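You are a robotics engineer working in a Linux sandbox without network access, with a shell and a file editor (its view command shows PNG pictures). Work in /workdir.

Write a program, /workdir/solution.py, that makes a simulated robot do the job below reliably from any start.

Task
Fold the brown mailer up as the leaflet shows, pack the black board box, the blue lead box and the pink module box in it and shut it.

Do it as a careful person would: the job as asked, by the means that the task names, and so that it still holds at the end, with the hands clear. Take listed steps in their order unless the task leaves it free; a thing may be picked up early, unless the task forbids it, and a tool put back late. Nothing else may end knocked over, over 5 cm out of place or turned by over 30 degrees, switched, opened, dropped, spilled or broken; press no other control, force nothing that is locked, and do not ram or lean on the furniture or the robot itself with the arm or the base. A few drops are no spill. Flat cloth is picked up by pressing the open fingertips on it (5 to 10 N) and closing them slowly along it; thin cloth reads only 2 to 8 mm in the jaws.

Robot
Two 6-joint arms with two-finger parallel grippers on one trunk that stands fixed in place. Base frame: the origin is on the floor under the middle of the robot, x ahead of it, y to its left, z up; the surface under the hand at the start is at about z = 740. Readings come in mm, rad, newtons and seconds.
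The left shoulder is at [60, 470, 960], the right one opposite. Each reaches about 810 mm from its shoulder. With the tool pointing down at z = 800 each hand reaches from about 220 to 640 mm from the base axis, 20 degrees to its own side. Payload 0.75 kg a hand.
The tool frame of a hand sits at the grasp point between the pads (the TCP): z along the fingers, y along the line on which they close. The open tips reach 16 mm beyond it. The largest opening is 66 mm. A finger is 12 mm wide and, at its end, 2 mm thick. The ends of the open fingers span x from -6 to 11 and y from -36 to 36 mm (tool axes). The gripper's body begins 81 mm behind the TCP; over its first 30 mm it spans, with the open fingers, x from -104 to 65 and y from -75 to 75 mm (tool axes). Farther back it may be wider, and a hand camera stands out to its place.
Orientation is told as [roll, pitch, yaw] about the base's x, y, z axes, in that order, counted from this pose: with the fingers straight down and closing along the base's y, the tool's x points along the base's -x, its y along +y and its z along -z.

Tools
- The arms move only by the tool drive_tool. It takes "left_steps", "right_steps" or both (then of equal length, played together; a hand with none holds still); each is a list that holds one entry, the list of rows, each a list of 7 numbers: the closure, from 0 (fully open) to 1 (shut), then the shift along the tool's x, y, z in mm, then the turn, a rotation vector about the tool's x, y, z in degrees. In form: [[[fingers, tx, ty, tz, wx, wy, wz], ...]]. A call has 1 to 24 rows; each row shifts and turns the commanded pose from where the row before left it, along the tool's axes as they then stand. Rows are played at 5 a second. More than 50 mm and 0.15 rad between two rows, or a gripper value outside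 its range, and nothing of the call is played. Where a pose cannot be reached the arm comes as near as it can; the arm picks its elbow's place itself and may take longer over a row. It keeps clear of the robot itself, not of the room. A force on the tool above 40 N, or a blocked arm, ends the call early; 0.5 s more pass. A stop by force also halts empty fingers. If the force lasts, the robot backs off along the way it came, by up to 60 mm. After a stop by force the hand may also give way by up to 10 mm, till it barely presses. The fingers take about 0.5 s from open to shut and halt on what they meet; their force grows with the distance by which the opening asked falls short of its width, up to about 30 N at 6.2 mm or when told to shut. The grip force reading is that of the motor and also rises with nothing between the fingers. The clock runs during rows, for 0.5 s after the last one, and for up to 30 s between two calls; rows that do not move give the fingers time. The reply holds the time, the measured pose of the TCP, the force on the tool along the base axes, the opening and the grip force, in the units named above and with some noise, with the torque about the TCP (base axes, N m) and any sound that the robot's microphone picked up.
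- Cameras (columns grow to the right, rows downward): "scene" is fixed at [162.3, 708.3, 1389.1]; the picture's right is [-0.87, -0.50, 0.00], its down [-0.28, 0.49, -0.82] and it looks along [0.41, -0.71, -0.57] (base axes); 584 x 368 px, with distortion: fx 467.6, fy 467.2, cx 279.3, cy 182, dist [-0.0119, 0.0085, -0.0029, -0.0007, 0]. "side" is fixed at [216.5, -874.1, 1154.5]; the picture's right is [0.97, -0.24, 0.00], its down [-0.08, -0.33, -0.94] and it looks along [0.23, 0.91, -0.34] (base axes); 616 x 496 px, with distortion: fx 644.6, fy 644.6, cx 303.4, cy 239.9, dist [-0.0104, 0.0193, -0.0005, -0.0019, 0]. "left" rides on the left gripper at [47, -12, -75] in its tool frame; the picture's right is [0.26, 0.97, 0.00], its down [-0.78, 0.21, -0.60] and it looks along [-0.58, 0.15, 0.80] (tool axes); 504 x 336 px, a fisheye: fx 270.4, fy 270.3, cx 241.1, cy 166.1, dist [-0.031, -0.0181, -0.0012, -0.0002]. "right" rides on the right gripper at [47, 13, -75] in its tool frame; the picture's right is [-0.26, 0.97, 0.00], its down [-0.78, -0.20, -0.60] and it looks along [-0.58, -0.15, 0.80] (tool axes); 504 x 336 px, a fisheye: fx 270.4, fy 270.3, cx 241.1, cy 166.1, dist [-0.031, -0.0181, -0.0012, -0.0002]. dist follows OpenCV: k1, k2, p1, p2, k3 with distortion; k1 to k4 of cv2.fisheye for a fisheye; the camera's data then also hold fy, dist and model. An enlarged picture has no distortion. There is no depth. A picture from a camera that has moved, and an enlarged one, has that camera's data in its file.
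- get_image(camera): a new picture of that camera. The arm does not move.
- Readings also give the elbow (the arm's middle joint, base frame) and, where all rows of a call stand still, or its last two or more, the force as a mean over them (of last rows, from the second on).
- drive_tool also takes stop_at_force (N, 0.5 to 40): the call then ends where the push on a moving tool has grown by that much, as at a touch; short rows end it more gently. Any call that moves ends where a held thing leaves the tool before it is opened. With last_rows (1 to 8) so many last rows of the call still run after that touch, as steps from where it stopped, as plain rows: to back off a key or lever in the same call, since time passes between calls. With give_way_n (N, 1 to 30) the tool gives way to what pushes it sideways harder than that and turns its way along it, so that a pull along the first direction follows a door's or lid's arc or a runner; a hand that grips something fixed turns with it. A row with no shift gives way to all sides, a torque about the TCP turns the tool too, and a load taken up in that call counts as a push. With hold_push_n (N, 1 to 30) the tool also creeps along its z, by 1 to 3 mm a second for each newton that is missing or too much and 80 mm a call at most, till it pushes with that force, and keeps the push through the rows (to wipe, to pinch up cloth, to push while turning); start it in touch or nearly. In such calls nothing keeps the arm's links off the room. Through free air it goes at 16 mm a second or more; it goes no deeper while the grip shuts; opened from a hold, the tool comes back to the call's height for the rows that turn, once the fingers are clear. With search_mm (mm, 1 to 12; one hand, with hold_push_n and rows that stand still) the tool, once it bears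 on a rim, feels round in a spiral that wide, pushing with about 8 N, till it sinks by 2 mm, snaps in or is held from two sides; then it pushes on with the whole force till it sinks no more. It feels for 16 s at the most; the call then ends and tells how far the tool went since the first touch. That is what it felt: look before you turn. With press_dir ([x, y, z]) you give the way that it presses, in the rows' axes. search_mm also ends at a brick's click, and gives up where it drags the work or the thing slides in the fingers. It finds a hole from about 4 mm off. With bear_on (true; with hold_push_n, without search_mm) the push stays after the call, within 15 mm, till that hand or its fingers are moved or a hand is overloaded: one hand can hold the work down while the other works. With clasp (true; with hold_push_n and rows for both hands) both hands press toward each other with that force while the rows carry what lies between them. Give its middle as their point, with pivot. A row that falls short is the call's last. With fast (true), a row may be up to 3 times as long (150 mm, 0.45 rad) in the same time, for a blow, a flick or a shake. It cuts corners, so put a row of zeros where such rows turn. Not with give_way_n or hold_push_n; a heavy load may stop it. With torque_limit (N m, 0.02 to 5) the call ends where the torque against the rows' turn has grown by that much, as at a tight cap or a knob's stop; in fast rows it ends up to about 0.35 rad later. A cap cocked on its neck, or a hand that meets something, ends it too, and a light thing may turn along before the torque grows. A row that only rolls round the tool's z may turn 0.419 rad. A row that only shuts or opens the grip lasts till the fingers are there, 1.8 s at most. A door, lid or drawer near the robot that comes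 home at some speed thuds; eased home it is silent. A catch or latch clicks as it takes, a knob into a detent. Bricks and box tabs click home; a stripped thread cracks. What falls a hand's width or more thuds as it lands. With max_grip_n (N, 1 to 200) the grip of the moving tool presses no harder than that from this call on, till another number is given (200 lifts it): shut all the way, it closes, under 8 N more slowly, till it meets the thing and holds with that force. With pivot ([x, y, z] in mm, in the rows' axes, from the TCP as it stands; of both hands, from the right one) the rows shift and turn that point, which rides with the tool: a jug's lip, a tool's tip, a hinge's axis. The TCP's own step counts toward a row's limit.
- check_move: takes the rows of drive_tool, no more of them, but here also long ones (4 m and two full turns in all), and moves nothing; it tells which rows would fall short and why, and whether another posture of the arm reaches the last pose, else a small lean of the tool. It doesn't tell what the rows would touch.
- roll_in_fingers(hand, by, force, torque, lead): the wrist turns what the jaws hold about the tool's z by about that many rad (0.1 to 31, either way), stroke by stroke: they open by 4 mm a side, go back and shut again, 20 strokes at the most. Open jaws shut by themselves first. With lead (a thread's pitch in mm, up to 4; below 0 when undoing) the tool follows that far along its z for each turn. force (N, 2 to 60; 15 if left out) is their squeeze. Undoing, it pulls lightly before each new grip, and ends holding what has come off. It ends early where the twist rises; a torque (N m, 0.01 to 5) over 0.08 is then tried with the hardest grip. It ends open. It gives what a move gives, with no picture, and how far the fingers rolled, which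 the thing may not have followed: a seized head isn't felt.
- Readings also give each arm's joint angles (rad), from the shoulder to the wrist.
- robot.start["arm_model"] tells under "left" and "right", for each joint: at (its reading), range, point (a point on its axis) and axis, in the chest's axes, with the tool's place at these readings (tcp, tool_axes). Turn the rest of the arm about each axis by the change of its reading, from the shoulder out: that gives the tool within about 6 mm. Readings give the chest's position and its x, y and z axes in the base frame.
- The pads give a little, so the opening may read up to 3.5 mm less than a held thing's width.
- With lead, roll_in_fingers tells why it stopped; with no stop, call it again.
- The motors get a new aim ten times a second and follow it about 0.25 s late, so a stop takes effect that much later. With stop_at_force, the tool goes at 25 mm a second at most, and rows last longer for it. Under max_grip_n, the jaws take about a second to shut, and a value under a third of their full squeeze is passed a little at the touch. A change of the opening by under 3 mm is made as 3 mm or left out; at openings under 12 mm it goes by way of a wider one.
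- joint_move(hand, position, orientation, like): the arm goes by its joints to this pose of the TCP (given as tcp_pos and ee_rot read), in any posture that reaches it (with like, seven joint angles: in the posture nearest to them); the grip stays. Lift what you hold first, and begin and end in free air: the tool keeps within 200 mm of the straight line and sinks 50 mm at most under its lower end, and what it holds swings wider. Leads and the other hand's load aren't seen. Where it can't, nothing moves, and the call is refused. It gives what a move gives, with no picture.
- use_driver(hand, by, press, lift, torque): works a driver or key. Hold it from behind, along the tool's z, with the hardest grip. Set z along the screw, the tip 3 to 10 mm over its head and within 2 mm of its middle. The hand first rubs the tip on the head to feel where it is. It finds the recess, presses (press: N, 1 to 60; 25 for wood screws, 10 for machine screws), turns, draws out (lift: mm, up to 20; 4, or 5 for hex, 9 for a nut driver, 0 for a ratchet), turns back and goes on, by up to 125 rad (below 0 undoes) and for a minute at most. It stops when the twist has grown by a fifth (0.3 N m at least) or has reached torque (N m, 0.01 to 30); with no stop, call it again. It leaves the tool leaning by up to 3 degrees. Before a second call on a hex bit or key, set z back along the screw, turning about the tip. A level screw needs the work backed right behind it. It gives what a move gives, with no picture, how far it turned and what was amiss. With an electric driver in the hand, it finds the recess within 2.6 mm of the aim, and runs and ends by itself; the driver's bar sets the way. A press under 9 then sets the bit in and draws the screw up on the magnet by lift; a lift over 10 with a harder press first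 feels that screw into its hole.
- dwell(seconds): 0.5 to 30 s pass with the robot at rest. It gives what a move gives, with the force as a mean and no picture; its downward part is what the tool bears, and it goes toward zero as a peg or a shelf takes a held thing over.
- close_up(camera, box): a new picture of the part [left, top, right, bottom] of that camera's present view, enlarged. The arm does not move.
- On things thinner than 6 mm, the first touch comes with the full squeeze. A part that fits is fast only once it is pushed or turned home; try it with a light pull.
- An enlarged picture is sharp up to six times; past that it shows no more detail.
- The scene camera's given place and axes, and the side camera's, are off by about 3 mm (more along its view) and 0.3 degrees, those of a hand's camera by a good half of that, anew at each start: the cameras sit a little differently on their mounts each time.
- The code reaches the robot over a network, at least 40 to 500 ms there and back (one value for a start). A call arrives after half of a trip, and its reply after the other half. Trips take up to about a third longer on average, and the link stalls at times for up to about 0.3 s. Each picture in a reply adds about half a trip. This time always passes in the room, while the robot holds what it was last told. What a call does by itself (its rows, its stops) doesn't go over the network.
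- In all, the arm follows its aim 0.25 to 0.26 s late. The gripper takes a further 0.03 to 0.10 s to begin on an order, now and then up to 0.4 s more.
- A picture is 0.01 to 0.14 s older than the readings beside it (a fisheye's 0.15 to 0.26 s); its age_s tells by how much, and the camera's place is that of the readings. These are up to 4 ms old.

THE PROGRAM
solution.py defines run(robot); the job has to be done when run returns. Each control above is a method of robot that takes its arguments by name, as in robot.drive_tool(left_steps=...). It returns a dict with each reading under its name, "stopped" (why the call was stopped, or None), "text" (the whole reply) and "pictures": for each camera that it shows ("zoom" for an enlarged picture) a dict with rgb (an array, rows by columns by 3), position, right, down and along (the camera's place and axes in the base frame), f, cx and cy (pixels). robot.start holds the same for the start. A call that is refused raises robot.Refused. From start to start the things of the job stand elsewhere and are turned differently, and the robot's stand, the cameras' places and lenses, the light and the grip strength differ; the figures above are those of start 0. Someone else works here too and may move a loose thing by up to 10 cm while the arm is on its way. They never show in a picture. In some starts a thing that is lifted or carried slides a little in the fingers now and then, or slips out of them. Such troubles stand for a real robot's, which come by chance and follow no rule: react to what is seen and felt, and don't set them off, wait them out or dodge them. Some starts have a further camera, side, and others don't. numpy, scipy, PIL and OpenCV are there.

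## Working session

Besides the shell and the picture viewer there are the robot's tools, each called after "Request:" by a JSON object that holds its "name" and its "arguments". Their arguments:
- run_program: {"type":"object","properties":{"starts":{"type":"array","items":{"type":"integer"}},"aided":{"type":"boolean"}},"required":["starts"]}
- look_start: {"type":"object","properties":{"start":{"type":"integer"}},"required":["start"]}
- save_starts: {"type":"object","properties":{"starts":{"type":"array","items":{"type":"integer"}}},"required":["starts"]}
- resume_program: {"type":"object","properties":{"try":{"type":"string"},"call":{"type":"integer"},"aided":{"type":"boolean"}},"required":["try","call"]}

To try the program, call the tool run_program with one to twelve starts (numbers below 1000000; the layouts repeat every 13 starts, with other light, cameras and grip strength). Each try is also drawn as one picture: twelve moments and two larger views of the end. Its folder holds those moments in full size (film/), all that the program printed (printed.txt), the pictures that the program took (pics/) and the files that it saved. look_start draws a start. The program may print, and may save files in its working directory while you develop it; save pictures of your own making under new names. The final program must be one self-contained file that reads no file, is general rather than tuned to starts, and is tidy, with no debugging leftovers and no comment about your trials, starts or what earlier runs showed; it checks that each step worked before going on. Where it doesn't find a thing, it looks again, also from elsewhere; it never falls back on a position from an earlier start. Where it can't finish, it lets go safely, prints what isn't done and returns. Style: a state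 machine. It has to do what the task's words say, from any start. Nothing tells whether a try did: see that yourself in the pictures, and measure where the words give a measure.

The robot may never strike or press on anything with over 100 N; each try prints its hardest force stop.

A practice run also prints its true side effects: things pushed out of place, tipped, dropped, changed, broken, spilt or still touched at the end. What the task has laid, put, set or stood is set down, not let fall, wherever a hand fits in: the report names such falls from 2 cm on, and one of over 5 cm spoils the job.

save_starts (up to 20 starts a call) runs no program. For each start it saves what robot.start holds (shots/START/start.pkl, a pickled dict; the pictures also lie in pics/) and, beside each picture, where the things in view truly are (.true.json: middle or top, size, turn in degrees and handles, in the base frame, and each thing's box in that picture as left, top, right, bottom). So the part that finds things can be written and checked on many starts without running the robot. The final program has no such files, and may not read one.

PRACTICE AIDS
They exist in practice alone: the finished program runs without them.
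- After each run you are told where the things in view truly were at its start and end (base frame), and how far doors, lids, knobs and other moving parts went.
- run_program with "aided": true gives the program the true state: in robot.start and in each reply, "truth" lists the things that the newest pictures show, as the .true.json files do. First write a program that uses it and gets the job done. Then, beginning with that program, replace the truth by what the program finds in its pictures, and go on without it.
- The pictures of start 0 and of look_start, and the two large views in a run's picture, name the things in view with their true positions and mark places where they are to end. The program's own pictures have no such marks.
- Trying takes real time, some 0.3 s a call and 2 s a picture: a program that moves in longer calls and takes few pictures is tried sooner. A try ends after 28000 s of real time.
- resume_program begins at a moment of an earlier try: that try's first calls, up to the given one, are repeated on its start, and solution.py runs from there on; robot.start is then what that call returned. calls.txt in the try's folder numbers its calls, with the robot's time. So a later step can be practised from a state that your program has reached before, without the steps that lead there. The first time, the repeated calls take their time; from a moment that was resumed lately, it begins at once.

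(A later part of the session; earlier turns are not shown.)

```bash
cd /workdir && cat parts/60_pack.py parts/70_states.py
```

```text
class Packing(Workplace):
    """The steps that move the three boxes."""

    def grasp_of(self, item):
        """The best way to take a box across its width: (ease, pitch, heading)."""
        arm, options = self.arms[item.hand], []
        for twist in (0, -14, 14, 180):
            for pitch in (16, 22):
                heading = self.bearing(item.hand, item.centre)
                heading += wrap(item.heading - heading, 180) + twist
                axes = turn(UP, heading) @ attitude(item.hand, 0, 0, pitch, 180)
                motor = item.centre + axes @ [-104, 0, -97]
                ease = min(motor[0] - 180, 20, *(arm.ease(item.centre + z * UP, axes) for z in (0, 100)))
                options.append((ease - (pitch - 16) / 2 - min(abs(twist), 16) / 3, pitch, heading))
        return max(options)

    def at_item(self, item, height, **more):
        """The goal of the grasp, with the fingertips this high over the table."""
        _, pitch, heading = item.grasp
        point = item.centre + turn(UP, heading) @ [-GRIP_OFFSET, 0, 0]
        return Goal(np.array([*point[:2], TABLE + height]),
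                    turn(UP, heading) @ attitude(item.hand, 0, 0, pitch, 180), **more)

    def bearing(self, hand, point):
        """The direction in which a point lies from a hand's shoulder."""
        x, y, _ = point - self.arms[hand].kin.points[0]
        return np.degrees(np.arctan2(y, x))

    def draw_nearer(self, item):
        """Slide a far box toward the shoulder with the shut fingertips on its top."""
        hand = item.hand
        outward = turn(UP, self.bearing(hand, item.centre))
        way = unit([0, 0.6 * SIGN[hand], 0] - outward[:, 0])
        top = item.centre + item.size[2] / 2 * UP + 5 * way
        self.move({hand: [Goal(top + 80 * UP - 60 * outward[:, 0], outward @ attitude(hand, 0, 0, 34),
                               grip=1.0), Goal(top + 14 * UP)]}, settle=True)
        self.move({hand: [Goal(top + UP, pace=5), Goal(force=-4 * UP, rows=2),
                          Goal(top + UP + 90 * way, outward @ attitude(hand, 0, 0, 24),
                               force=way - 4 * UP, pace=10)]})
        self.let_go(hand)
        item.centre += 90 * way

    def close_in(self, name):
        """Bring the open hand just over a box, looking anew on the way; gives the box."""
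        item, height = self.items[name], 110
        for _ in range(7):
            hand = item.hand
            item.grasp = self.grasp_of(item)
            if item.grasp[0] < 0:
                self.draw_nearer(item)
                item.grasp = self.grasp_of(item)
            self.move({hand: [self.at_item(item, height, grip=0.0), Goal(rows=1)]}, settle=True)
            views = self.eyes.look(hand); note(self,'hover',name,height,titem(self,name,0),views=views)
            seen = find_item(views, name)
            shift = np.linalg.norm(seen.centre - item.centre) if seen else np.inf
            twist = wrap(seen.heading - item.heading, 180) if seen else 0
            if height < 110 and shift < 8 and abs(twist) < 7:
                seen.hand, seen.grasp = hand, item.grasp
                return seen
            height = seen.size[2] + 14 if shift < 25 and abs(twist) < 25 else 110
            if height == 110:
                self.move({hand: [Goal(shift=(TABLE + 110 - self.arms[hand].pose()[0][2]) * UP)]})
            if not seen:
                self.find_items([name])
            item = self.items[name] = seen or self.items[name]
        raise Trouble(f"the {name} box does not stay in sight")

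    def lower(self, hand, goals, **options):
        """Go down by stages; if something is in the way, come up again."""
        for goal in goals:
            self.move({hand: [goal, Goal(rows=1)]}, **options)
            say(self,hand,'lower')
            if self.arms[hand].lag()[2] > 4.5:
                self.move({hand: [Goal(shift=30 * UP, pace=10)]}, **options)
                raise Trouble("something is in the way of the hand")
            self.move({hand: [Goal()]}, settle=True, **options)

    def pick(self, name):
        """Take a box, unless it is held already, and lift it just off the table."""
        if self.held:
            return
        item = self.close_in(name)
        hand = item.hand
        self.move({hand: [self.at_item(item, item.size[2] + 6)]}, settle=True)
        self.lower(hand, [self.at_item(item, z, pace=6) for z in (item.size[2] - 8, item.grip_height)])
        self.move({hand: [Goal(grip=1.0, rows=7)]}, max_grip_n=18)
        say(self,hand,'picked')
        self.held = item
        self.check_grip()
        self.move({hand: [Goal(shift=12 * UP, pace=6)]}, carrying=True)
        self.check_grip()

    def check_grip(self):
        item = self.held
        if not -5 < self.body.gap(item.hand) - item.size[1] < 8:
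            self.items[item.name] = self.held = None
            raise Trouble(f"the {item.name} box is not in the fingers")

    def carry(self, height, *goals):
        """Lift the box that is held this far over the table, and take it along the goals."""
        hand = self.held.hand
        rise = TABLE + self.held.grip_height + height - self.arms[hand].pose()[0][2]
        self.move({hand: [Goal(shift=max(rise, 0) * UP), *goals]}, settle=True, carrying=True)
        self.check_grip()

    def set_down(self, goal, room):
        """Lower the box that is held till it stands, and open the fingers by this much."""
        hand = self.held.hand
        for z in (7, 3, -1):
            goal.shift, goal.pace = z * UP, 3
            self.move({hand: [goal, Goal(rows=1)]}, carrying=True)
            say(self,hand,'down')
            if self.arms[hand].lag()[2] > 3:
                break
        self.check_grip()
        self.held = None
        self.move({hand: [Goal(grip=max(0, 1 - (self.body.gap(hand) + room) / 66), rows=4),
                          Goal(shift=30 * UP, pace=8), Goal(shift=55 * UP)]}, max_grip_n=200)

    def in_the_way(self):
        """The boxes that lie where the hands or the mailer will pass, the outermost first."""
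        found = [item for item in self.items.values()
                 if (SIGN[item.hand] * (item.corners()[:, 1] - WORK_AREA[item.hand])).min() < 0]
        return sorted(found, key=lambda item: -abs(item.centre[1]))

    def parking_for(self, item):
        """The nearest bare place beside the work area, and whether the way to it is free."""
        others = np.array([other.centre for other in self.items.values() if other.name != item.name])
        edge, options = WORK_AREA[item.hand], []
        for x in range(310, 560, 15):
            for beyond in (55, 70):
                place = np.array([x, edge + SIGN[item.hand] * beyond, item.centre[2]])
                under = (np.abs(TABLE_MAP - place)[..., :2] < [55, 45]).all(-1)
                room = np.linalg.norm(others - place, axis=1).min()
                way = np.linalg.norm(np.linspace(item.centre, place, 12)[:, None] - others, axis=2).min()
                cost = (np.linalg.norm(place - item.centre) + 900 * (1 - self.bare[under].mean())
                        + 10 * max(0, 120 - room) + 150 * (way < 95))
                options.append((cost, tuple(place), way >= 95))
        return min(options)[1:]

    def park(self):
        """Set the box that is held aside."""
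        item = self.held
        (x, y, _), free = self.parking_for(item)
        hand, pitch = item.hand, item.grasp[1]
        places = []
        for askew in range(-150, 181, 30):
            place = Item(item.name, x, y, self.bearing(hand, np.array([x, y, 0])) + askew, item.size)
            place.grasp = (0, pitch, place.heading)
            goal = self.at_item(place, 20)
            places.append((min(20, self.arms[hand].ease(goal.point, goal.axes))
                           - abs(wrap(place.heading - item.grasp[2])) / 20
                           - 15 * abs(sind(place.heading)), askew, place))
        place, height = max(places)[2], 16 if free else 46
        self.carry(height, self.at_item(place, item.grip_height + height, pace=20),
                   self.at_item(place, item.grip_height + 14))
        self.set_down(self.at_item(place, item.grip_height), 16)
        self.items[item.name] = place

    def put(self, v):
        """Set the box that is held on the mailer's floor."""
        item = self.held
        hand, (_, pitch, heading) = item.hand, item.grasp
        pose = (SIGN[hand] * wrap(heading - item.heading, 180), 0, pitch, 180)

        def at(z, **more):
            return self.at(hand, MIDDLE_U - GRIP_OFFSET, SIGN[hand] * v, z + item.grip_height, pose, **more)

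        self.carry(80, self.at(hand, -30, 190, 80 + item.grip_height, pose),
                   at(80), at(70, pace=8))
        self.lower(hand, [at(z, pace=8) for z in (52, 30, 15)], carrying=True)
        self.set_down(at(CARD), 8)

    def spread(self, hand):
        """Open the fingers between the two outer boxes, to make room for the third."""
        def at(z, **more):
            return self.at(hand, MIDDLE_U - 2, SIGN[hand] * 1.5, z, (0, 0, 15, 180), **more)

        self.move({hand: [at(85, grip=1.0), at(32)]}, settle=True)
        self.move({hand: [at(8, pace=8)]}, settle=True)
        self.move({hand: [at(8, grip=grip) for grip in np.linspace(0.9, 0.39, 10)]
                   + [Goal(rows=2), Goal(grip=0.7, rows=2), at(85, pace=20)]})


class Closing(Workplace):
    """The steps that shut the lid."""

    def hold_contents(self, hand):
        """Pin the mailer through the box in its middle."""
        pose = (0, 20, 22, 195)
        self.move({hand: [self.at(hand, -60, 210, 130, (0, 15, 10, 190), grip=1.0),
                          self.at(hand, -30, 20, 110, pose), self.at(hand, -8, 5, 52)]}, settle=True)
        self.move({hand: [self.at(hand, -8, 5, 38, pace=6), Goal(force=-LIGHT_HOLD * UP, rows=2)]})

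    def leave_contents(self, hand):
        self.move({hand: [Goal(force=np.zeros(3), rows=2), Goal(shift=10 * UP, pace=5),
                          self.at(hand, -35, 20, 95), self.at(hand, -70, 210, 130, (0, 15, 10, 190)),
                          self.at(hand, -60, 220, 140, (0, 20))]})

    def fold_wing(self, hand):
        """Sweep a wing round with the shut fingertips, coming from the side."""
        start = self.mailer.angles[hand + " wing"]

        def face(a, reach=39, off=0, push=0.0, **more):
            point = (LID_U + 55, WING_V + reach, np.interp(a, [0, 70, 110], [-7, -3, -3]) - off)
            goal = self.on(hand, "wing", point, {"wing": a}, None, (0, 0, push), grip=1.0, **more)
            goal.axes = self.mailer.axes @ attitude(hand, np.interp(a, [0, 150], [-12, 12]), 76, 0, -72)
            return goal

        self.move({hand: [face(start, 100, 16), face(start, 39, 16)]}, settle=True)
        self.move({hand: [face(a, push=np.interp(a - start, [0, 18], [0.3, 1.3]))
                          for a in np.linspace(start, 152, 28)]})
        self.wait(SETTING_TIME); see(self,'wing',size=400,at=(0,0,100),cam='scene')
        self.mailer.angles[hand + " wing"] = 90
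        self.move({hand: [*(face(a) for a in range(140, 79, -10)), face(80, off=70)]})

    def hold_rim(self, hand):
        """Pin a side wall with one fingertip on its top and the other outside it."""
        def at(v, z, **more):
            return self.at(hand, 10, v, z, (0, 55, 0), finger=-6.5, grip=0.8, **more)

        self.move({hand: [at(140, 100), at(112, 66)]}, settle=True)
        self.move({hand: [at(99.5, 66, pace=4)]}, settle=True)
        self.move({hand: [at(99.5, 60, pace=3), Goal(force=-LIGHT_HOLD * UP, rows=2)]})

    def from_front(self, pitch, lean=18):
        """The right hand's axes, closing across the lid's creases and swung toward the robot."""
        return self.mailer.axes @ turn([0, -1, 0], pitch) @ attitude("right", 0, lean, 0, -90)

    def crease_tuck(self):
        """Take the tuck flap by its edge and bend it forward while the lid stays upright."""
        def held(tuck, reach=32, slack=0, **more):
            return self.on("right", "tuck", (TUCK_U + reach, 40, CARD / 2), {"lid": 1, "tuck": tuck},
                           axes=self.from_front(tuck + slack), **more)

        self.move({"right": [self.at("right", -10, 200, 260, (0, 30, 0, -90), grip=0.5),
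                             held(0, 75)]}, settle=True)
        self.move({"right": [held(0, pace=10)]}, settle=True)
        self.move({"right": [Goal(grip=1.0, rows=4),
                             *(held(a, slack=min(a, 4)) for a in range(3, 94, 3))]})
        self.wait(SETTING_TIME)
        say(self,'right','tuck'); see(self,'bent',size=400,at=(0,0,100),cam='scene')
        self.mailer.angles.update({"lid": 3, "tuck": 57})
        self.move({"right": [*(held(a) for a in range(90, 54, -6)), Goal(grip=0.6, rows=3),
                             held(54, 75, pace=15)]})

    def tuck_in(self):
        """Get the ridge between lid and tuck flap into the jaws and lead the flap into the box;
        then the rear finger alone presses the lid home."""
        def by_flap(lid, tuck, reach, pitch, back, down, off=0):
            goal = self.on("right", "tuck", (TUCK_U + reach, 10, -off), {"lid": lid, "tuck": tuck},
                           axes=self.from_front(pitch, np.interp(lid, [0, 40], [24, 10])),
                           finger=-20.5, grip=1 - 41 / 66)
            goal.force = self.mailer.axes @ [back / 2, 0, -down / 1.35]
            return goal

        def by_lid(lid, gap, pitch, back, down):
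            goal = self.on("right", "lid", (TUCK_U - 38, 10, 0), {"lid": lid},
                           axes=self.from_front(pitch, 10), finger=gap / 2, grip=1 - gap / 66)
            goal.force = self.mailer.axes @ [back / 2, 0, -down / 1.35]
            return goal

        def follow(place, *stations):
            for first, last in zip(stations, stations[1:]):
                goals = [place(*station) for station in np.linspace(first, last, 8)[1:]]
                self.move({"right": goals, "left": [Goal(force=-LIGHT_HOLD * UP - goal.force * [1, 1, 0])
                                                    for goal in goals]})
                say(self,'right',finger=-20.5); see(self,str(last),size=350,at=(0,0,70),cam='scene',save=last[0]>44)

        start = (2, 55, 38, 0, 0, 0)
        self.move({"right": [by_flap(*start, off=45), by_flap(*start, off=10)]}, settle=True)
        follow(by_flap, start, (10, 75, 38, 0, -1.5, 3.5), (22, 95, 38, 0, 0, 5.5),
               (35, 116, 37, 3, 0.5, 6), (52, 120, 38, 22, 1.5, 5.5), (70, 118, 38, 38, 3, 4.5))
        follow(by_lid, (70, 41, 38, 3, 4.5), (73, 56, 0, -1, 4), (92, 60, -6, 0, 10))
        self.wait(SETTING_TIME)
        self.mailer.angles.update({"lid": 90, "tuck": 89})
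        self.let_go(*HANDS)


# ---------------------------------------------------------------- the state machine

class Job(Folding, Packing, Closing):
    """Each state does one step and looks at what came of it. The next state is the first
    step that, by what was seen, is not yet done; after trouble it is "recover"."""

    TRIES = {"survey": 3, "search": 12, "centre": 10, "side_wall": 5, "recover": 30}

    def __init__(self, robot):
        super().__init__(robot)
        self.tries, self.watched = {}, []
        self.clicked, self.packed = dict.fromkeys(HANDS, 0), []

    def work(self, state=("survey",)):
        """Go from state to state; gives the state at which it gave up, or None."""
        while state:
            mark(self,state)
            self.tries[state] = self.tried(*state) + 1
            if self.tries[state] > self.TRIES.get(state[0], 4):
                return state
            try:
                getattr(self, "do_" + state[0])(*state[1:])
                state = self.next_state()
            except (Trouble, self.body.robot.Refused) as trouble:
                print("trouble:", trouble)
                oops(self,trouble)
                state = ("recover",)

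    def tried(self, *state):
        return self.tries.get(state, 0)

    def next_state(self):
        if self.mailer is None:
            return ("survey",)
        if not all(self.items.values()):
            return ("search",)
        return self.next_fold() or self.next_box() or self.next_lid_step()

    def next_fold(self):
        open_sides = [hand for hand in ("right", "left") if not self.is_locked(hand)]
        if self.packed or not open_sides:
            return None
        if self.in_the_way():
            return "clear", (self.held or self.in_the_way()[0]).name
        if max(self.angle(hand, "outer", "rim", "inner") for hand in HANDS) < 10:
            state = self.next_wall()
            if state:
                return state
        for hand in open_sides:
            if self.open_ears(hand) and self.angle(hand, "outer") < 20:
                return "ears", hand
        return "side_wall", open_sides[0]

    def next_wall(self):
        angles = self.mailer.angles
        if angles["back"] < 84 - 2 * self.tried("back_wall") and angles["front"] < 60:
            if not self.is_at(BACK_WALL_PLACE):
                return "centre", BACK_WALL_PLACE
            return ("handle",) if angles["back"] < 15 and angles["right wing"] < 25 else ("back_wall",)
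        if not self.is_at(BOX_PLACE):
            return "centre", BOX_PLACE
        ears = max(self.angle(hand, "front ear") for hand in HANDS)
        if ears < 30 and angles["front"] < 93 - 2 * self.tried("front_wall"):
            return ("front_wall",)

    def next_box(self):
        for name in PACKING:
            if name not in self.packed:
                return "pack", name

    def next_lid_step(self):
        if self.mailer.angles["lid"] < 45:
            for hand in ("right", "left"):
                if self.angle(hand, "wing") < 82 - self.tried("wing", hand):
                    return "wing", hand
        if self.mailer.angles["lid"] < 86:
            return ("lid",)

    def is_at(self, place):
        slack = self.tried("centre", place)
        miss = np.abs([self.mailer.x - place[0], self.mailer.y - place[1], wrap(self.mailer.heading)])
        return (miss < [9 + slack, 12 + slack, 3.5 + slack / 2]).all()

    def open_ears(self, hand):
        return [wall for wall in ("front", "back")
                if self.angle(hand, wall + " ear") < 80 - 3 * self.tried("ears", hand)]

    def is_locked(self, hand):
        """An outer wall that is not locked springs open."""
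        return self.angle(hand, "outer") > 84 and self.clicked[hand] + self.tried("side_wall", hand) > 2

    def watch(self, *creases, hands=HANDS):
        """Name the creases that the step will change."""
        self.watched = [name for name in CREASES
                        if any(name == sided(hand, crease) for hand in hands for crease in creases)]

    def do_recover(self):
        if self.held:
            with suppress(Trouble):
                self.check_grip()
        for hand in HANDS:
            self.withdraw(hand)
        if self.mailer:
            self.inspect(self.watched, [OTHER[self.held.hand]] if self.held else HANDS)

    def do_survey(self):
        self.survey()

    def do_search(self):
        self.find_items([name for name, item in self.items.items() if not item])

    def do_clear(self, name):
        self.watch()
        self.pick(name)
        self.park()
        if not self.in_the_way():
            self.inspect()

    def do_centre(self, place):
        self.watch()
        self.slide(*place, 0)
        self.inspect()

    def do_handle(self):
        self.watch("wing", hands=["right"])
        self.raise_wing()
        self.inspect(self.watched)

    def do_back_wall(self):
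        self.watch("front", "back", "lid", "back ear", "wing")
        if self.mailer.angles["front"] < 12 and self.mailer.angles["back"] < 15:
            self.hold("left", -74, 60, (-20, 15, 2))
            self.take_wing()
            self.start_front_crease()
            self.inspect(["front"], ["left"], target=(-60, 0, 10))
            if self.mailer.angles["front"] < 12:
                raise Trouble("the front wall has stayed flat")
        else:
            self.take_wing()
        self.fold_back_wall()
        self.inspect(self.watched)

    def do_front_wall(self):
        self.watch("front", "back", "front ear")
        self.fold_front_wall()
        self.inspect(self.watched)

    def do_ears(self, hand):
        self.watch("front", "back", "front ear", "back ear", hands=[hand])
        self.reach_in(OTHER[hand], -2, 15, (0, 21, 9, 190), down=LIGHT_HOLD + 2)
        self.move({hand: [self.at(hand, -60, 190, 110, (0, 30, 0, -30), grip=1.0)]})
        for wall in self.open_ears(hand):
            self.fold_ear(hand, wall)
        self.move({hand: [self.at(hand, -60, 210, 130, (0, 20))]})
        self.reach_out(OTHER[hand])
        self.inspect(self.watched)

    def do_side_wall(self, hand):
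        self.watch("outer", "rim", "inner", hands=[hand])
        self.reach_in(OTHER[hand], -2, 45 if hand == "right" else 41, (0, 19, 9, 190))
        if self.angle(hand, "outer", "rim", "inner") < 12:
            self.start_flap(hand)
            self.inspect(self.watched, [hand], **FLAP_VIEWS)
            if self.angle(hand, "outer", "rim", "inner") < 10:
                raise Trouble("the side flap has stayed flat")
        if self.angle(hand, "outer") < 30:
            self.raise_side_wall(hand)
            self.inspect(self.watched, [hand], **FLAP_VIEWS)
            if self.angle(hand, "outer") < 30:
                raise Trouble("the side wall has not come up")
        clicks = self.body.clicks
        self.roll_side_wall(hand)
        self.lock_side_wall(hand)
        self.seat_side_wall(hand)
        self.clicked[hand] += self.body.clicks - clicks
        self.reach_out(OTHER[hand])
        self.inspect([hand + " outer", "front", "back"] if self.clicked[hand] >= 2 else self.watched)

    def do_pack(self, name):
        self.watch()
        self.pick(name)
        hand = self.held.hand
        self.put(PACKING[name])
        inbox(self,hand,name)
        self.packed.append(name)
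        if len(self.packed) == 2:
            self.spread(hand)
        self.move({hand: [self.aside(hand)]})
        self.inspect()

    def do_wing(self, hand):
        self.watch("lid", "wing", hands=[hand])
        self.hold_contents(OTHER[hand])
        self.fold_wing(hand)
        self.leave_contents(OTHER[hand])
        self.inspect(self.watched, **LID_VIEWS)

    def do_lid(self):
        self.watch("lid", "tuck")
        self.hold_rim("left")
        if self.mailer.angles["tuck"] < 45:
            self.crease_tuck()
            self.inspect(self.watched, ["right"], **LID_VIEWS)
            if self.mailer.angles["tuck"] < 45:
                raise Trouble("the tuck flap has stayed straight")
        self.tuck_in()
        self.inspect(self.watched)

    def give_up(self, state):
        """Put back a box that is held, clear the hands and tell what is left to do."""
        if self.held:
            with suppress(Trouble, self.body.robot.Refused):
                item = self.held
                self.carry(80, *(self.at_item(item, item.grip_height + z) for z in (80, 14)))
                self.set_down(self.at_item(item, item.grip_height), 16)
        for hand in HANDS:
            with suppress(Trouble, self.body.robot.Refused):
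                self.withdraw(hand)
        left_out = [name for name in PACKING if name not in self.packed]
        print(f"Not done: the step {' '.join(map(str, state))} failed. The mailer is not shut",
              f"and these boxes are not packed: {', '.join(left_out)}." if left_out else "yet.")


def run(robot):
    job = Job(robot)
    failed = job.work()
    if failed:
        job.give_up(failed)
    else:
        print("The mailer is folded, packed and shut.")
```

```bash
cd /workdir && cat parts/30_motion.py parts/40_job.py
```

```text
# ---------------------------------------------------------------- arms

TIP = 16.0      # from the TCP to the fingertips
WRIST = 216.0   # from the fingertips back to the wrist
REACH = 604.0   # from the shoulder to the wrist, at the most
JAW = 33.0      # from the TCP to one open finger


class Trouble(Exception):
    """A step did not go as meant."""


class Goal:
    """A waypoint of the fingertips, in the base frame. What is left out stays as it is.

    finger picks a point beside the middle, force is what the tips are to push with,
    pace is the mm per row and rows the least number of rows."""

    def __init__(self, point=None, axes=None, shift=(0, 0, 0), grip=None, force=None,
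                 finger=0.0, pace=30.0, rows=1):
        self.point, self.axes, self.shift, self.finger = point, axes, shift, finger
        self.grip, self.force, self.pace, self.rows = grip, force, pace, rows


class Arm:
    """One soft arm: its joints as read, as aimed at, and the pose that is commanded."""

    STIFFNESS = np.array([43.0, 265.0, 227.0, 10.0, 37.0, 10.4])    # N m per rad
    DEAD_BAND = np.radians([0.1, 0.08, 0.1, 0.25, 0.2, 0.5])

    def __init__(self, start, hand):
        self.kin = Kinematics(start, hand)
        self.q = self.kin.home
        self.offsets, self.sense, self.grip = np.zeros(6), np.zeros(6), 0.0
        self.let_be()

    def let_be(self):
        """Take the place where the arm stands as its aim and command."""
        self.aim, self.command = self.q, self.kin.forward(self.q)
        self.force, self.trim = np.zeros(3), np.zeros(6)

    def pose(self, q=None):
        """The true fingertip point and tool axes."""
        tcp, axes = self.kin.forward((self.q if q is None else q) + self.offsets)
        return tcp + TIP * axes[:, 2], axes

    def lag(self):
        return self.pose()[0] - self.pose(self.aim)[0]

    def solve(self, tip, axes, q):
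        q, miss = self.kin.inverse(tip - TIP * axes[:, 2], axes, q + self.offsets)
        return q - self.offsets, miss

    def spare_reach(self, tip, axes):
        """By how many mm the wrist stays inside its reach at this pose."""
        wrist = tip - WRIST * axes[:, 2]
        return REACH - np.linalg.norm(wrist - self.kin.chain(self.q)[2][1])

    def ease(self, tip, axes):
        """How well a pose suits the arm; below zero it is too near a joint's stop, the end of
        the reach or the straight wrist."""
        seeds = ([*self.kin.home[:5], spin] for spin in (0, -2, 2))
        q, miss = min((self.solve(tip, axes, np.array(q)) for q in seeds), key=lambda found: found[1])
        to_stop = np.abs(self.kin.limits - q[:, None]).min()
        return min(self.spare_reach(tip, axes), 150 * (q[4] - 0.3), 200 * (to_stop - 0.08)) - miss

    def plan(self, goals):
        """Joint angles, grip and force, row by row."""
        steps = [(self.aim, self.grip, self.force)]
        for goal in goals:
            steps += self.leg(goal, *steps[-1])
        return steps[1:]

    def leg(self, goal, q, grip, force):
        """The rows to one goal; the wrist spins the long way round if its stop is in the way."""
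        tip, axes = self.pose(q)
        start = tip + goal.finger * axes[:, 1]
        way = (start if goal.point is None else goal.point) + goal.shift - start
        change = np.eye(3) if goal.axes is None else axes.T @ goal.axes
        tilt = unit(np.cross(UP, change[:, 2])) * np.arccos(np.clip(change[2, 2], -1, 1))
        spin = to_rotvec(from_rotvec(-tilt) @ change)[2]
        gain = np.zeros(3) if goal.force is None else goal.force - force
        grip = grip if goal.grip is None else goal.grip
        paths = []
        for spin in (spin, spin - np.copysign(2 * np.pi, spin)):
            count = int(np.ceil(max(goal.rows, np.linalg.norm(way) / goal.pace,
                                    np.linalg.norm([*tilt, spin]) / 0.105)))
            steps, joints, worst = [], q, 0.0
            for part in np.arange(1, count + 1) / count:
                now = axes @ from_rotvec(tilt * part) @ from_rotvec(spin * part * UP)
                joints, miss = self.solve(start + way * part - goal.finger * now[:, 1], now, joints)
                steps.append((joints, grip, force + gain * part))
                worst = max(worst, miss)
            if worst < 6:
                return steps
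            if miss < 6:
                paths.append((worst, steps))
        if not paths:
            raise Trouble(f"the place {np.round(start + way)} is out of reach")
        return min(paths, key=lambda path: path[0])[1]

    def lead(self, q, force):
        """How far the joints must be commanded ahead to beat friction and to push."""
        tcp, axes, points, joints = self.kin.chain(q + self.offsets)
        torque = np.cross(joints, tcp + TIP * axes[:, 2] - points) @ force / 1000
        shoulder = np.interp(np.hypot(*(tcp - points[1])[:2]), [330, 600], [0.5, 1.3])
        friction = np.where(self.sense > 0, [0.3, 0.45, 0.35, 0.2, 0.15, 0.2],
                            [0.3, shoulder, 0.4, 0.2, 0.15, 0.2])
        return torque / self.STIFFNESS + np.radians(friction) * self.sense + self.trim

    def row(self, q, grip, force):
        self.sense = np.clip(self.sense + (q - self.aim) / np.radians(0.1), -1, 1)
        self.aim, self.grip, self.force = q, grip, force
        (tcp, axes), (new_tcp, new_axes) = self.command, self.kin.forward(q + self.lead(q, force))
        shift, swing = axes.T @ (new_tcp - tcp), to_rotvec(axes.T @ new_axes)
        scale = 1 / max(1, np.linalg.norm(shift) / 49.5, np.linalg.norm(swing) / 0.149)
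        self.command = (tcp + axes @ shift * scale, axes @ from_rotvec(swing * scale))
        return [float(grip), *(shift * scale).tolist(), *np.degrees(swing * scale).tolist()]

    def correct(self):
        """Lead on the joints that stick short of their aim."""
        miss = self.aim - self.q
        off = np.abs(miss) > self.DEAD_BAND
        onward = np.sign(miss) == np.sign(self.sense)
        self.trim = np.where(off, (self.trim + 0.8 * miss) * onward, self.trim)
        self.sense = np.where(off, np.sign(miss), self.sense)
        return [(self.aim, self.grip, self.force)]


class Body:
    """Both arms, moved along waypoints."""

    def __init__(self, robot):
        self.robot, self.reply, self.clicks = robot, robot.start, 0
        self.arms = {hand: Arm(robot.start, hand) for hand in HANDS}

    def move(self, ways, settle=False, **options):
        """ways gives a list of goals for each hand that is to move; they run together."""
        plans = {hand: self.arms[hand].plan(goals) for hand, goals in ways.items()}
        for hand in ways:
            self.arms[hand].trim = np.zeros(6)
        self.play(plans, **options)
        for _ in range(3 if settle else 0):
            lagging = [hand for hand in ways if np.linalg.norm(self.arms[hand].lag()) > 1.2]
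            if lagging:
                self.play({hand: self.arms[hand].correct() for hand in lagging})

    def play(self, plans, carrying=False, **options):
        """Send the rows. Card that slips from between the fingers ends a call; unless
        something is being carried, the rest of the rows follow."""
        first, length = 0, max(map(len, plans.values()))
        while first < length:
            indices = range(first, min(first + 24, length))
            steps = {hand + "_steps": [[self.arms[hand].row(*plan[min(i, len(plan) - 1)])
                                        for i in indices]] for hand, plan in plans.items()}
            self.reply = self.robot.drive_tool(**steps, **options)
            for hand, arm in self.arms.items():
                arm.q = np.array(self.reply[hand + "_joint angles"])[Kinematics.JOINTS]
            self.clicks += self.reply["text"].count("click")
            stopped = self.reply["stopped"]
            if not stopped and "out of reach" not in self.reply["text"]:
                first += 24
                continue
            for hand in HANDS if stopped else plans:
                arm = self.arms[hand]
                plans.setdefault(hand, [(arm.aim, arm.grip, arm.force)])
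                arm.let_be()
            slip = re.search(r"row (\d+).*left the tool", stopped or "")
            if carrying or not slip:
                raise Trouble(f"the arm was stopped: {stopped or 'out of reach'}")
            first = min(first + max(1, int(slip[1])), length - 1)

    def gap(self, hand):
        return self.reply[hand + "_finger_gap"]


# ---------------------------------------------------------------- cameras

class Eyes:
    """Takes pictures and knows how far each camera sits from its given place."""

    def __init__(self, robot, body):
        self.robot, self.body, self.arms = robot, body, body.arms
        self.fixed = {name: dict(view, rgb=None, shape=view["rgb"].shape[1::-1])
                      for name, view in robot.start["pictures"].items() if name in ("scene", "side")}
        self.nudges = {name: np.zeros(6) for name in [*HANDS, *self.fixed]}
        self.white = {}

    def shoot(self, name, middle=None):
        """A picture. That of a fixed camera is enlarged round the middle, if one is given."""
        if name in self.fixed and middle is not None:
            whole = self.fixed[name]
            reach = 290 * whole["f"] / np.linalg.norm(middle - whole["position"]) * np.array([1, 0.75])
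            box = np.clip(project(whole, middle) + [-reach, reach], 0, whole["shape"]).astype(int)
            if (box[1] - box[0]).min() > 40:
                reply = self.robot.close_up(camera=name, box=box.ravel().tolist())
                return dict(reply["pictures"]["zoom"], name=name)
        view = dict(self.robot.get_image(camera=name)["pictures"][name], name=name)
        if name in HANDS:
            arm = self.arms[name]
            view.update(q=arm.q, hidden=hidden_pixels(view, *arm.kin.forward(arm.q), self.body.gap(name)))
        return view

    def learn_colours(self, views):
        for name in {view["name"] for view in views}:
            found = [table_colour(view) for view in views if view["name"] == name]
            found = [colour for colour in found if colour is not None]
            self.white[name] = np.median(found, 0) if found else np.full(3, 180.0)
        for view in views:
            view["colours"] = balanced(view, self.white[view["name"]])

    def placed(self, view):
        """A picture with its camera's true place."""
        cam = nudged_camera(view, self.nudges[view["name"]])
        if view["name"] not in HANDS:
            return cam
        arm = self.arms[view["name"]]
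        tcp, axes = arm.kin.forward(view["q"])
        true_tcp, true_axes = arm.kin.forward(view["q"] + arm.offsets)
        rot = true_axes @ axes.T
        return moved_camera(cam, rot, true_tcp - rot @ tcp)

    def look(self, *names, middle=None):
        views = [self.shoot(name, middle) for name in names]
        return [self.placed(dict(view, colours=balanced(view, self.white[view["name"]])))
                for view in views]

    def calibrate(self, views, mailer):
        """Fit the blank's place, the joints' offsets and the cameras' mounts to the pictures."""
        def model(x):
            blocks = x[3:].reshape(-1, 6)
            for hand, block in zip(HANDS, blocks):
                self.arms[hand].offsets = np.radians(block)
            self.nudges = dict(zip(self.nudges, blocks[2:]))
            return [self.placed(view) for view in views], mailer.changed(PLACE, x)

        spreads = ([15, 15, 4] + [1.5, 0.5, 0.6, 3, 0.7, 3] * 2 + ([1.7] * 3 + [0.18] * 3) * 2
                   + [3, 3, 6, 0.3, 0.3, 0.3] * len(self.fixed))
        x, _, agree = fit_contours(model, spreads, [40, 40, 30, 20, 12, 6, 4, 3])
        return model(x)[1], agree


# ---------------------------------------------------------------- the job

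HOLD = 19.0         # N asked of a hand that pins the mailer
LIGHT_HOLD = 14.0
SETTING_TIME = 15   # s for which a crease is kept overbent, so that it springs back less
WALL_TIME = 45      # the same for the front and the back wall
MIDDLE_U = 4.0      # the middle of the room that the tuck flap leaves
GRIP_OFFSET = 6.0   # a box is held this far off its middle, to keep the hand from the lid
OVERVIEW = ((-30, 260, 250), (-160, 160, 280))      # places of a hand's camera, from the mailer
FLAP_VIEWS = {"target": (0, 150, 30), "eyes": ((-40, 330, 230), (-150, 200, 230))}
LID_VIEWS = {"target": (30, 0, 110), "eyes": ((-40, 250, 320), (-130, 170, 330))}
BACK_WALL_PLACE, BOX_PLACE = (330, -20), (398, -20)     # where the arms reach the work best
PACKING = {"black": -40, "blue": 42, "pink": 1.5}       # the order, and the places across the floor
TABLE_VIEWS = [((260, 300, 1060), (440, 340, TABLE)), ((360, 260, 1060), (600, 240, TABLE)),
               ((290, 400, 1040), (360, 420, TABLE)), ((330, 170, 1070), (420, 40, TABLE)),
               ((420, 380, 1040), (600, 380, TABLE)), ((420, 170, 1090), (620, 60, TABLE))]
TABLE_MAP = table_grid(10)
WORK_AREA = {"right": -365, "left": 275}     # the hands sweep low between these y
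LIFT_STEPS = np.r_[6.5:20:0.75, 20:40:1.25]


class Workplace:
    """What is known of the things on the table, and the moves and looks that all steps share."""

    def __init__(self, robot):
        self.body = Body(robot)
        self.arms, self.move = self.body.arms, self.body.move
        self.eyes = Eyes(robot, self.body)
        self.mailer, self.items, self.held = None, dict.fromkeys(SIZES), None
        self.bare = np.zeros(TABLE_MAP.shape[:2], bool)

    def angle(self, hand, *creases):
        return sum(self.mailer.angles[sided(hand, name)] for name in creases)

    def at(self, hand, u, v, z, pose=None, push=None, finger=0.0, **more):
        """A goal in the mailer's frame, told for the left hand and mirrored for the right."""
        s, m = SIGN[hand], self.mailer
        if pose is not None:
            more["axes"] = m.axes @ attitude(hand, *pose)
        if push is not None:
            more["force"] = m.axes @ (np.array(push, float) * [1, s, 1])
        return Goal(m.to_base([u, s * v, z]), finger=s * finger, **more)

    def on(self, hand, panel, point, angles, pose=None, push=None, ride=False, **more):
        """A goal at a point of a panel, told in the flat blank, for the creases at these angles.
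        The push turns with the panel; the pose does so with ride."""
        s = SIGN[hand]
        folded = self.mailer.supposing({sided(hand, name): a for name, a in angles.items()})
        rot, shift = folded.frames()[sided(hand, panel)]
        goal = self.at(hand, 0, 0, 0, pose, **more)
        goal.point = rot @ (np.array(point, float) * [1, s, 1]) + shift
        if ride:
            goal.axes = rot @ attitude(hand, *pose)
        if push is not None:
            goal.force = rot @ (np.array(push, float) * [1, s, 1])
        return goal

    def place_of(self, hand, finger=0.0):
        """Where the fingertips are, in the terms of at()."""
        tip, axes = self.arms[hand].pose()
        return self.mailer.to_local(tip + SIGN[hand] * finger * axes[:, 1]) * [1, SIGN[hand], 1]

    def hold(self, hand, u, v, pose, back=0, down=HOLD):
        """Pin the mailer to the table with the shut fingertips."""
        self.move({hand: [self.at(hand, u - back, v, 75, pose, grip=1.0),
                          self.at(hand, u - back, v, 20), self.at(hand, u, v, 16)]}, settle=True)
        self.move({hand: [self.at(hand, u, v, 4, pace=6),
                          Goal(force=-down * UP, rows=2)]})

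    def let_go(self, *hands, height=70):
        self.move({hand: [Goal(force=np.zeros(3), rows=2), Goal(shift=8 * UP, pace=4),
                          Goal(shift=(height - 8) * UP)] for hand in hands})

    def reach_in(self, hand, u, v, pose, back=10, down=HOLD):
        """Pin the floor between the standing walls, with the hand's slim side to the lid."""
        self.move({hand: [self.at(hand, -60, 210, 130, (0, 15, 10, 190), grip=1.0),
                          self.at(hand, u - back - 10, v + 20, 125, pose)]})
        self.hold(hand, u, v, pose, back, down)

    def reach_out(self, hand):
        v = self.place_of(hand)[1]
        self.move({hand: [Goal(force=np.zeros(3), rows=2), Goal(shift=10 * UP, pace=5),
                          self.at(hand, -5, v, 30), self.at(hand, -20, v + 10, 125),
                          self.at(hand, -60, 210, 140), self.at(hand, -60, 210, 140, (0, 10, 0, 60))]})

    def withdraw(self, hand):
        """Take a hand back from whatever it touches. It keeps a box that it holds."""
        arm, gap = self.arms[hand], self.body.gap(hand)
        carrying = self.held is not None and self.held.hand == hand
        grip = None if carrying or gap < 1 else max(0.0, 1 - (gap + 14) / 66)
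        self.move({hand: [Goal(force=np.zeros(3), rows=3), Goal(grip=grip, rows=3)]},
                  **({} if carrying else {"max_grip_n": 200}))
        tip, axes = arm.pose(arm.aim)
        if not carrying and self.mailer and np.linalg.norm(tip - self.mailer.origin) < 320:
            with suppress(Trouble):
                self.move({hand: [Goal(shift=8 * UP, pace=4), Goal(shift=-60 * axes[:, 2], pace=15)]})
        self.move({hand: [Goal(shift=max(0, TABLE + 130 - arm.pose()[0][2]) * UP, pace=20)]})
        if self.mailer and self.mailer.angles["back"] > 30:
            self.move({hand: [self.aside(hand)]})

    def aside(self, hand):
        """A place beside the box from which the way to all others is free."""
        return self.at(hand, -50, 230, 130)

    def wait(self, seconds):
        for left in range(seconds, 0, -30):
            self.body.robot.dwell(seconds=min(left, 30))

    def brace(self, hand, push, rows=4, down=HOLD):
        """The goal for the holding hand that answers this push of the working hand."""
        force = self.mailer.axes @ (np.array(push, float) * [1, SIGN[hand], 1])
        return {OTHER[hand]: [Goal(force=-down * UP - force, rows=rows)]}

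    def meet_edge(self, hand, u, v, push):
        """Push the outer finger along the table against the edge of a flat flap, firmly enough
        to lift that edge by friction. Gives the height at which the fingertip reads there."""
        def at(v, z, **more):
            return self.at(hand, u, v, z, finger=JAW, **more)

        self.move({hand: [at(v + 10, 70, pose=(0, 8), grip=0.0), at(v + 10, 13)]}, settle=True)
        self.move({hand: [at(v + 10, -3, pace=5, push=(0, 0, -2)), Goal(rows=2)]})
        level = self.place_of(hand, JAW)[2]
        self.move({hand: [at(v, level - 1, push=(0, -push, -2.5), rows=7), Goal(rows=3)],
                   **self.brace(hand, (0, -0.85 * push, 0), rows=8)})
        say(self,hand,f'met {level:.1f}',JAW)
        felt = np.clip(self.place_of(hand, JAW)[1] - v - 3, -8, 1)
        self.mailer = self.mailer.changed(PLACE, SIGN[hand] * felt * self.mailer.axes[:2, 1])
        self.move({hand: [at(v, level - 1, rows=3),
                          *(at(v, level + rise, push=(0, -push, 0), rows=6) for rise in (1, 3, 5))]})
        return level

    # ------------------------------------------------------------ looking

    def viewpoint(self, hand, eye, target):
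        """The goal that puts a hand's camera at eye, with the target just off the fingertips."""
        x, y, z = np.subtract(target, eye)
        lean = np.degrees(np.arctan2(-SIGN[hand] * y, -z))
        axes = attitude(hand, 0, lean, np.degrees(np.arctan2(x, np.hypot(y, z))) - 19)
        return Goal(eye + axes @ [-47, 0, 91], axes, grip=0.0, force=np.zeros(3))

    def look_at_mailer(self, hands=HANDS, target=(20, 0, 30), eyes=OVERVIEW):
        """Pictures from these hands, each from several places, and from the fixed cameras."""
        origin = np.clip(self.mailer.origin, [340, -70, TABLE], [420, 30, TABLE])
        views = []
        for eye in eyes:
            self.move({hand: [self.viewpoint(hand, origin + np.multiply(eye, [1, SIGN[hand], 1]),
                                             self.mailer.to_base(np.multiply(target, [1, SIGN[hand], 1]))),
                              Goal(rows=2)] for hand in hands})
            views += self.eyes.look(*hands)
        return views + self.eyes.look(*self.eyes.fixed, middle=self.mailer.to_base([30, 0, 60]))

    def inspect(self, creases=(), hands=HANDS, **aim):
        """Measure where the mailer lies and how far these creases are folded."""
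        views = self.look_at_mailer(hands, **aim)
        before(self,views,creases)
        self.mailer = track(views, self.mailer, creases)
        after(self,creases)

    def survey(self):
        """Find the blank, and learn from it where the hands and cameras truly are."""
        views = [self.eyes.shoot(name) for name in self.eyes.nudges]
        self.eyes.learn_colours(views)
        blank, score = find_blank(views)
        x, y = np.clip([blank.x, blank.y], [330, -70], [380, 30])
        views = []
        for dx, dy, z, *pose in ((-30, 150, 160, 30, 30, -15), (0, 140, 120, 0, 20, 0),
                                 (-40, 150, 170, -25, 0, -8), (20, 150, 110, -55, 0, 15),
                                 (50, 190, 140, -85, 0, 0), (-50, 175, 165, -72, 0, 5),
                                 (-40, 170, 190, 0, 35, 0)):
            self.move({hand: [Goal(np.array([x + dx, y + s * dy, TABLE + z]),
                                   attitude(hand, *pose), grip=0.0), Goal(rows=2)]
                       for hand, s in SIGN.items()})
            views += [self.eyes.shoot(hand) for hand in HANDS]
        views += [self.eyes.shoot(name, blank.to_base([70, 0, 0])) for name in self.eyes.fixed]
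        self.eyes.learn_colours(views)
        blank, score = find_blank(views)
        mailer, agree = self.eyes.calibrate(views, blank)
        if score < 0.55 or agree < 800:
            raise Trouble("the flat mailer is not to be seen")
        self.mailer = mailer
        note(self, 'survey', score, agree, [np.degrees(a.offsets) for a in self.arms.values()], views=views)

    def find_items(self, names):
        """Look over the table, from one place after another, till these boxes are found."""
        missing = set(names)
        for eye, target in TABLE_VIEWS:
            self.move({hand: [self.viewpoint(hand, np.multiply(eye, [1, s, 1]),
                                             np.multiply(target, [1, s, 1])), Goal(rows=2)]
                       for hand, s in SIGN.items()})
            views = self.eyes.look(*HANDS, *self.eyes.fixed)
            note(self,'table',views=views)
            for cam in views:
                self.bare = self.bare | is_table(sample(cam["colours"], project(cam, TABLE_MAP)))
            for name in sorted(missing):
                self.items[name] = find_item(views, name)
            missing = {name for name in missing if not self.items[name]}
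            if not missing:
                return
        raise Trouble(f"the {min(missing)} box is not to be seen")

    # ------------------------------------------------------------ sliding

    def press_points(self, start, end):
        """Two flat places of the mailer, far apart, that the hands reach all along a slide."""
        spots = [(0, s * v) for v in (195, 145) for s in (1, -1)]
        if max(start.angles.values()) < 10:
            spots += [(u, s * v) for u, v in ((-80, 70), (85, 70), (170, 60), (240, 45))
                      for s in (1, -1)]

        def fits(hand, spot):
            tips = [mailer.to_base([*spot, CARD]) for mailer in (start, end)]
            return all(tip[0] > 250 and self.arms[hand].spare_reach(
                tip + 70 * UP, attitude(hand, 0, 20)) > 5 for tip in tips)

        def width(pair):
            return min((m.axes[:2, :2] @ np.subtract(*pair))[1] for m in (start, end))

        pairs = [(a, b) for a in spots if fits("left", a) for b in spots if fits("right", b)]
        if not pairs or max(map(width, pairs)) < 130:
            raise Trouble("the mailer lies out of reach")
        return dict(zip(HANDS, max(pairs, key=width)))

    def slide(self, x, y, heading):
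        """Draw the mailer toward a place with a fingertip of each hand, by 40 degrees at most."""
        start = self.mailer
        way = np.array([x - start.x, y - start.y, wrap(heading - start.heading)])
        way[2] = np.clip(way[2], -40, 40)
        stages = [start.changed(PLACE, part * way) for part in np.linspace(0, 1, 7)]
        spots = self.press_points(start, stages[-1])

        def over(hand, mailer, z, **more):
            return Goal(mailer.to_base([*spots[hand], z]), attitude(hand, 0, 20), **more)

        def drawing(hand):
            goals = [over(hand, mailer, 1, pace=10) for mailer in stages]
            for before, goal in zip(goals, goals[1:]):
                goal.force = 1.7 * unit(goal.point - before.point) - 6 * UP
            return goals[1:]

        self.move({hand: [over(hand, start, 70, grip=1.0), over(hand, start, 14)]
                   for hand in HANDS}, settle=True)
        self.move({hand: [over(hand, start, 1, pace=5), Goal(force=-6 * UP, rows=2), *drawing(hand)]
                   for hand in HANDS})
        for h in HANDS: say(self,h,f'drew {spots[h]}')
        self.mailer = stages[-1]
        self.let_go(*HANDS)
```

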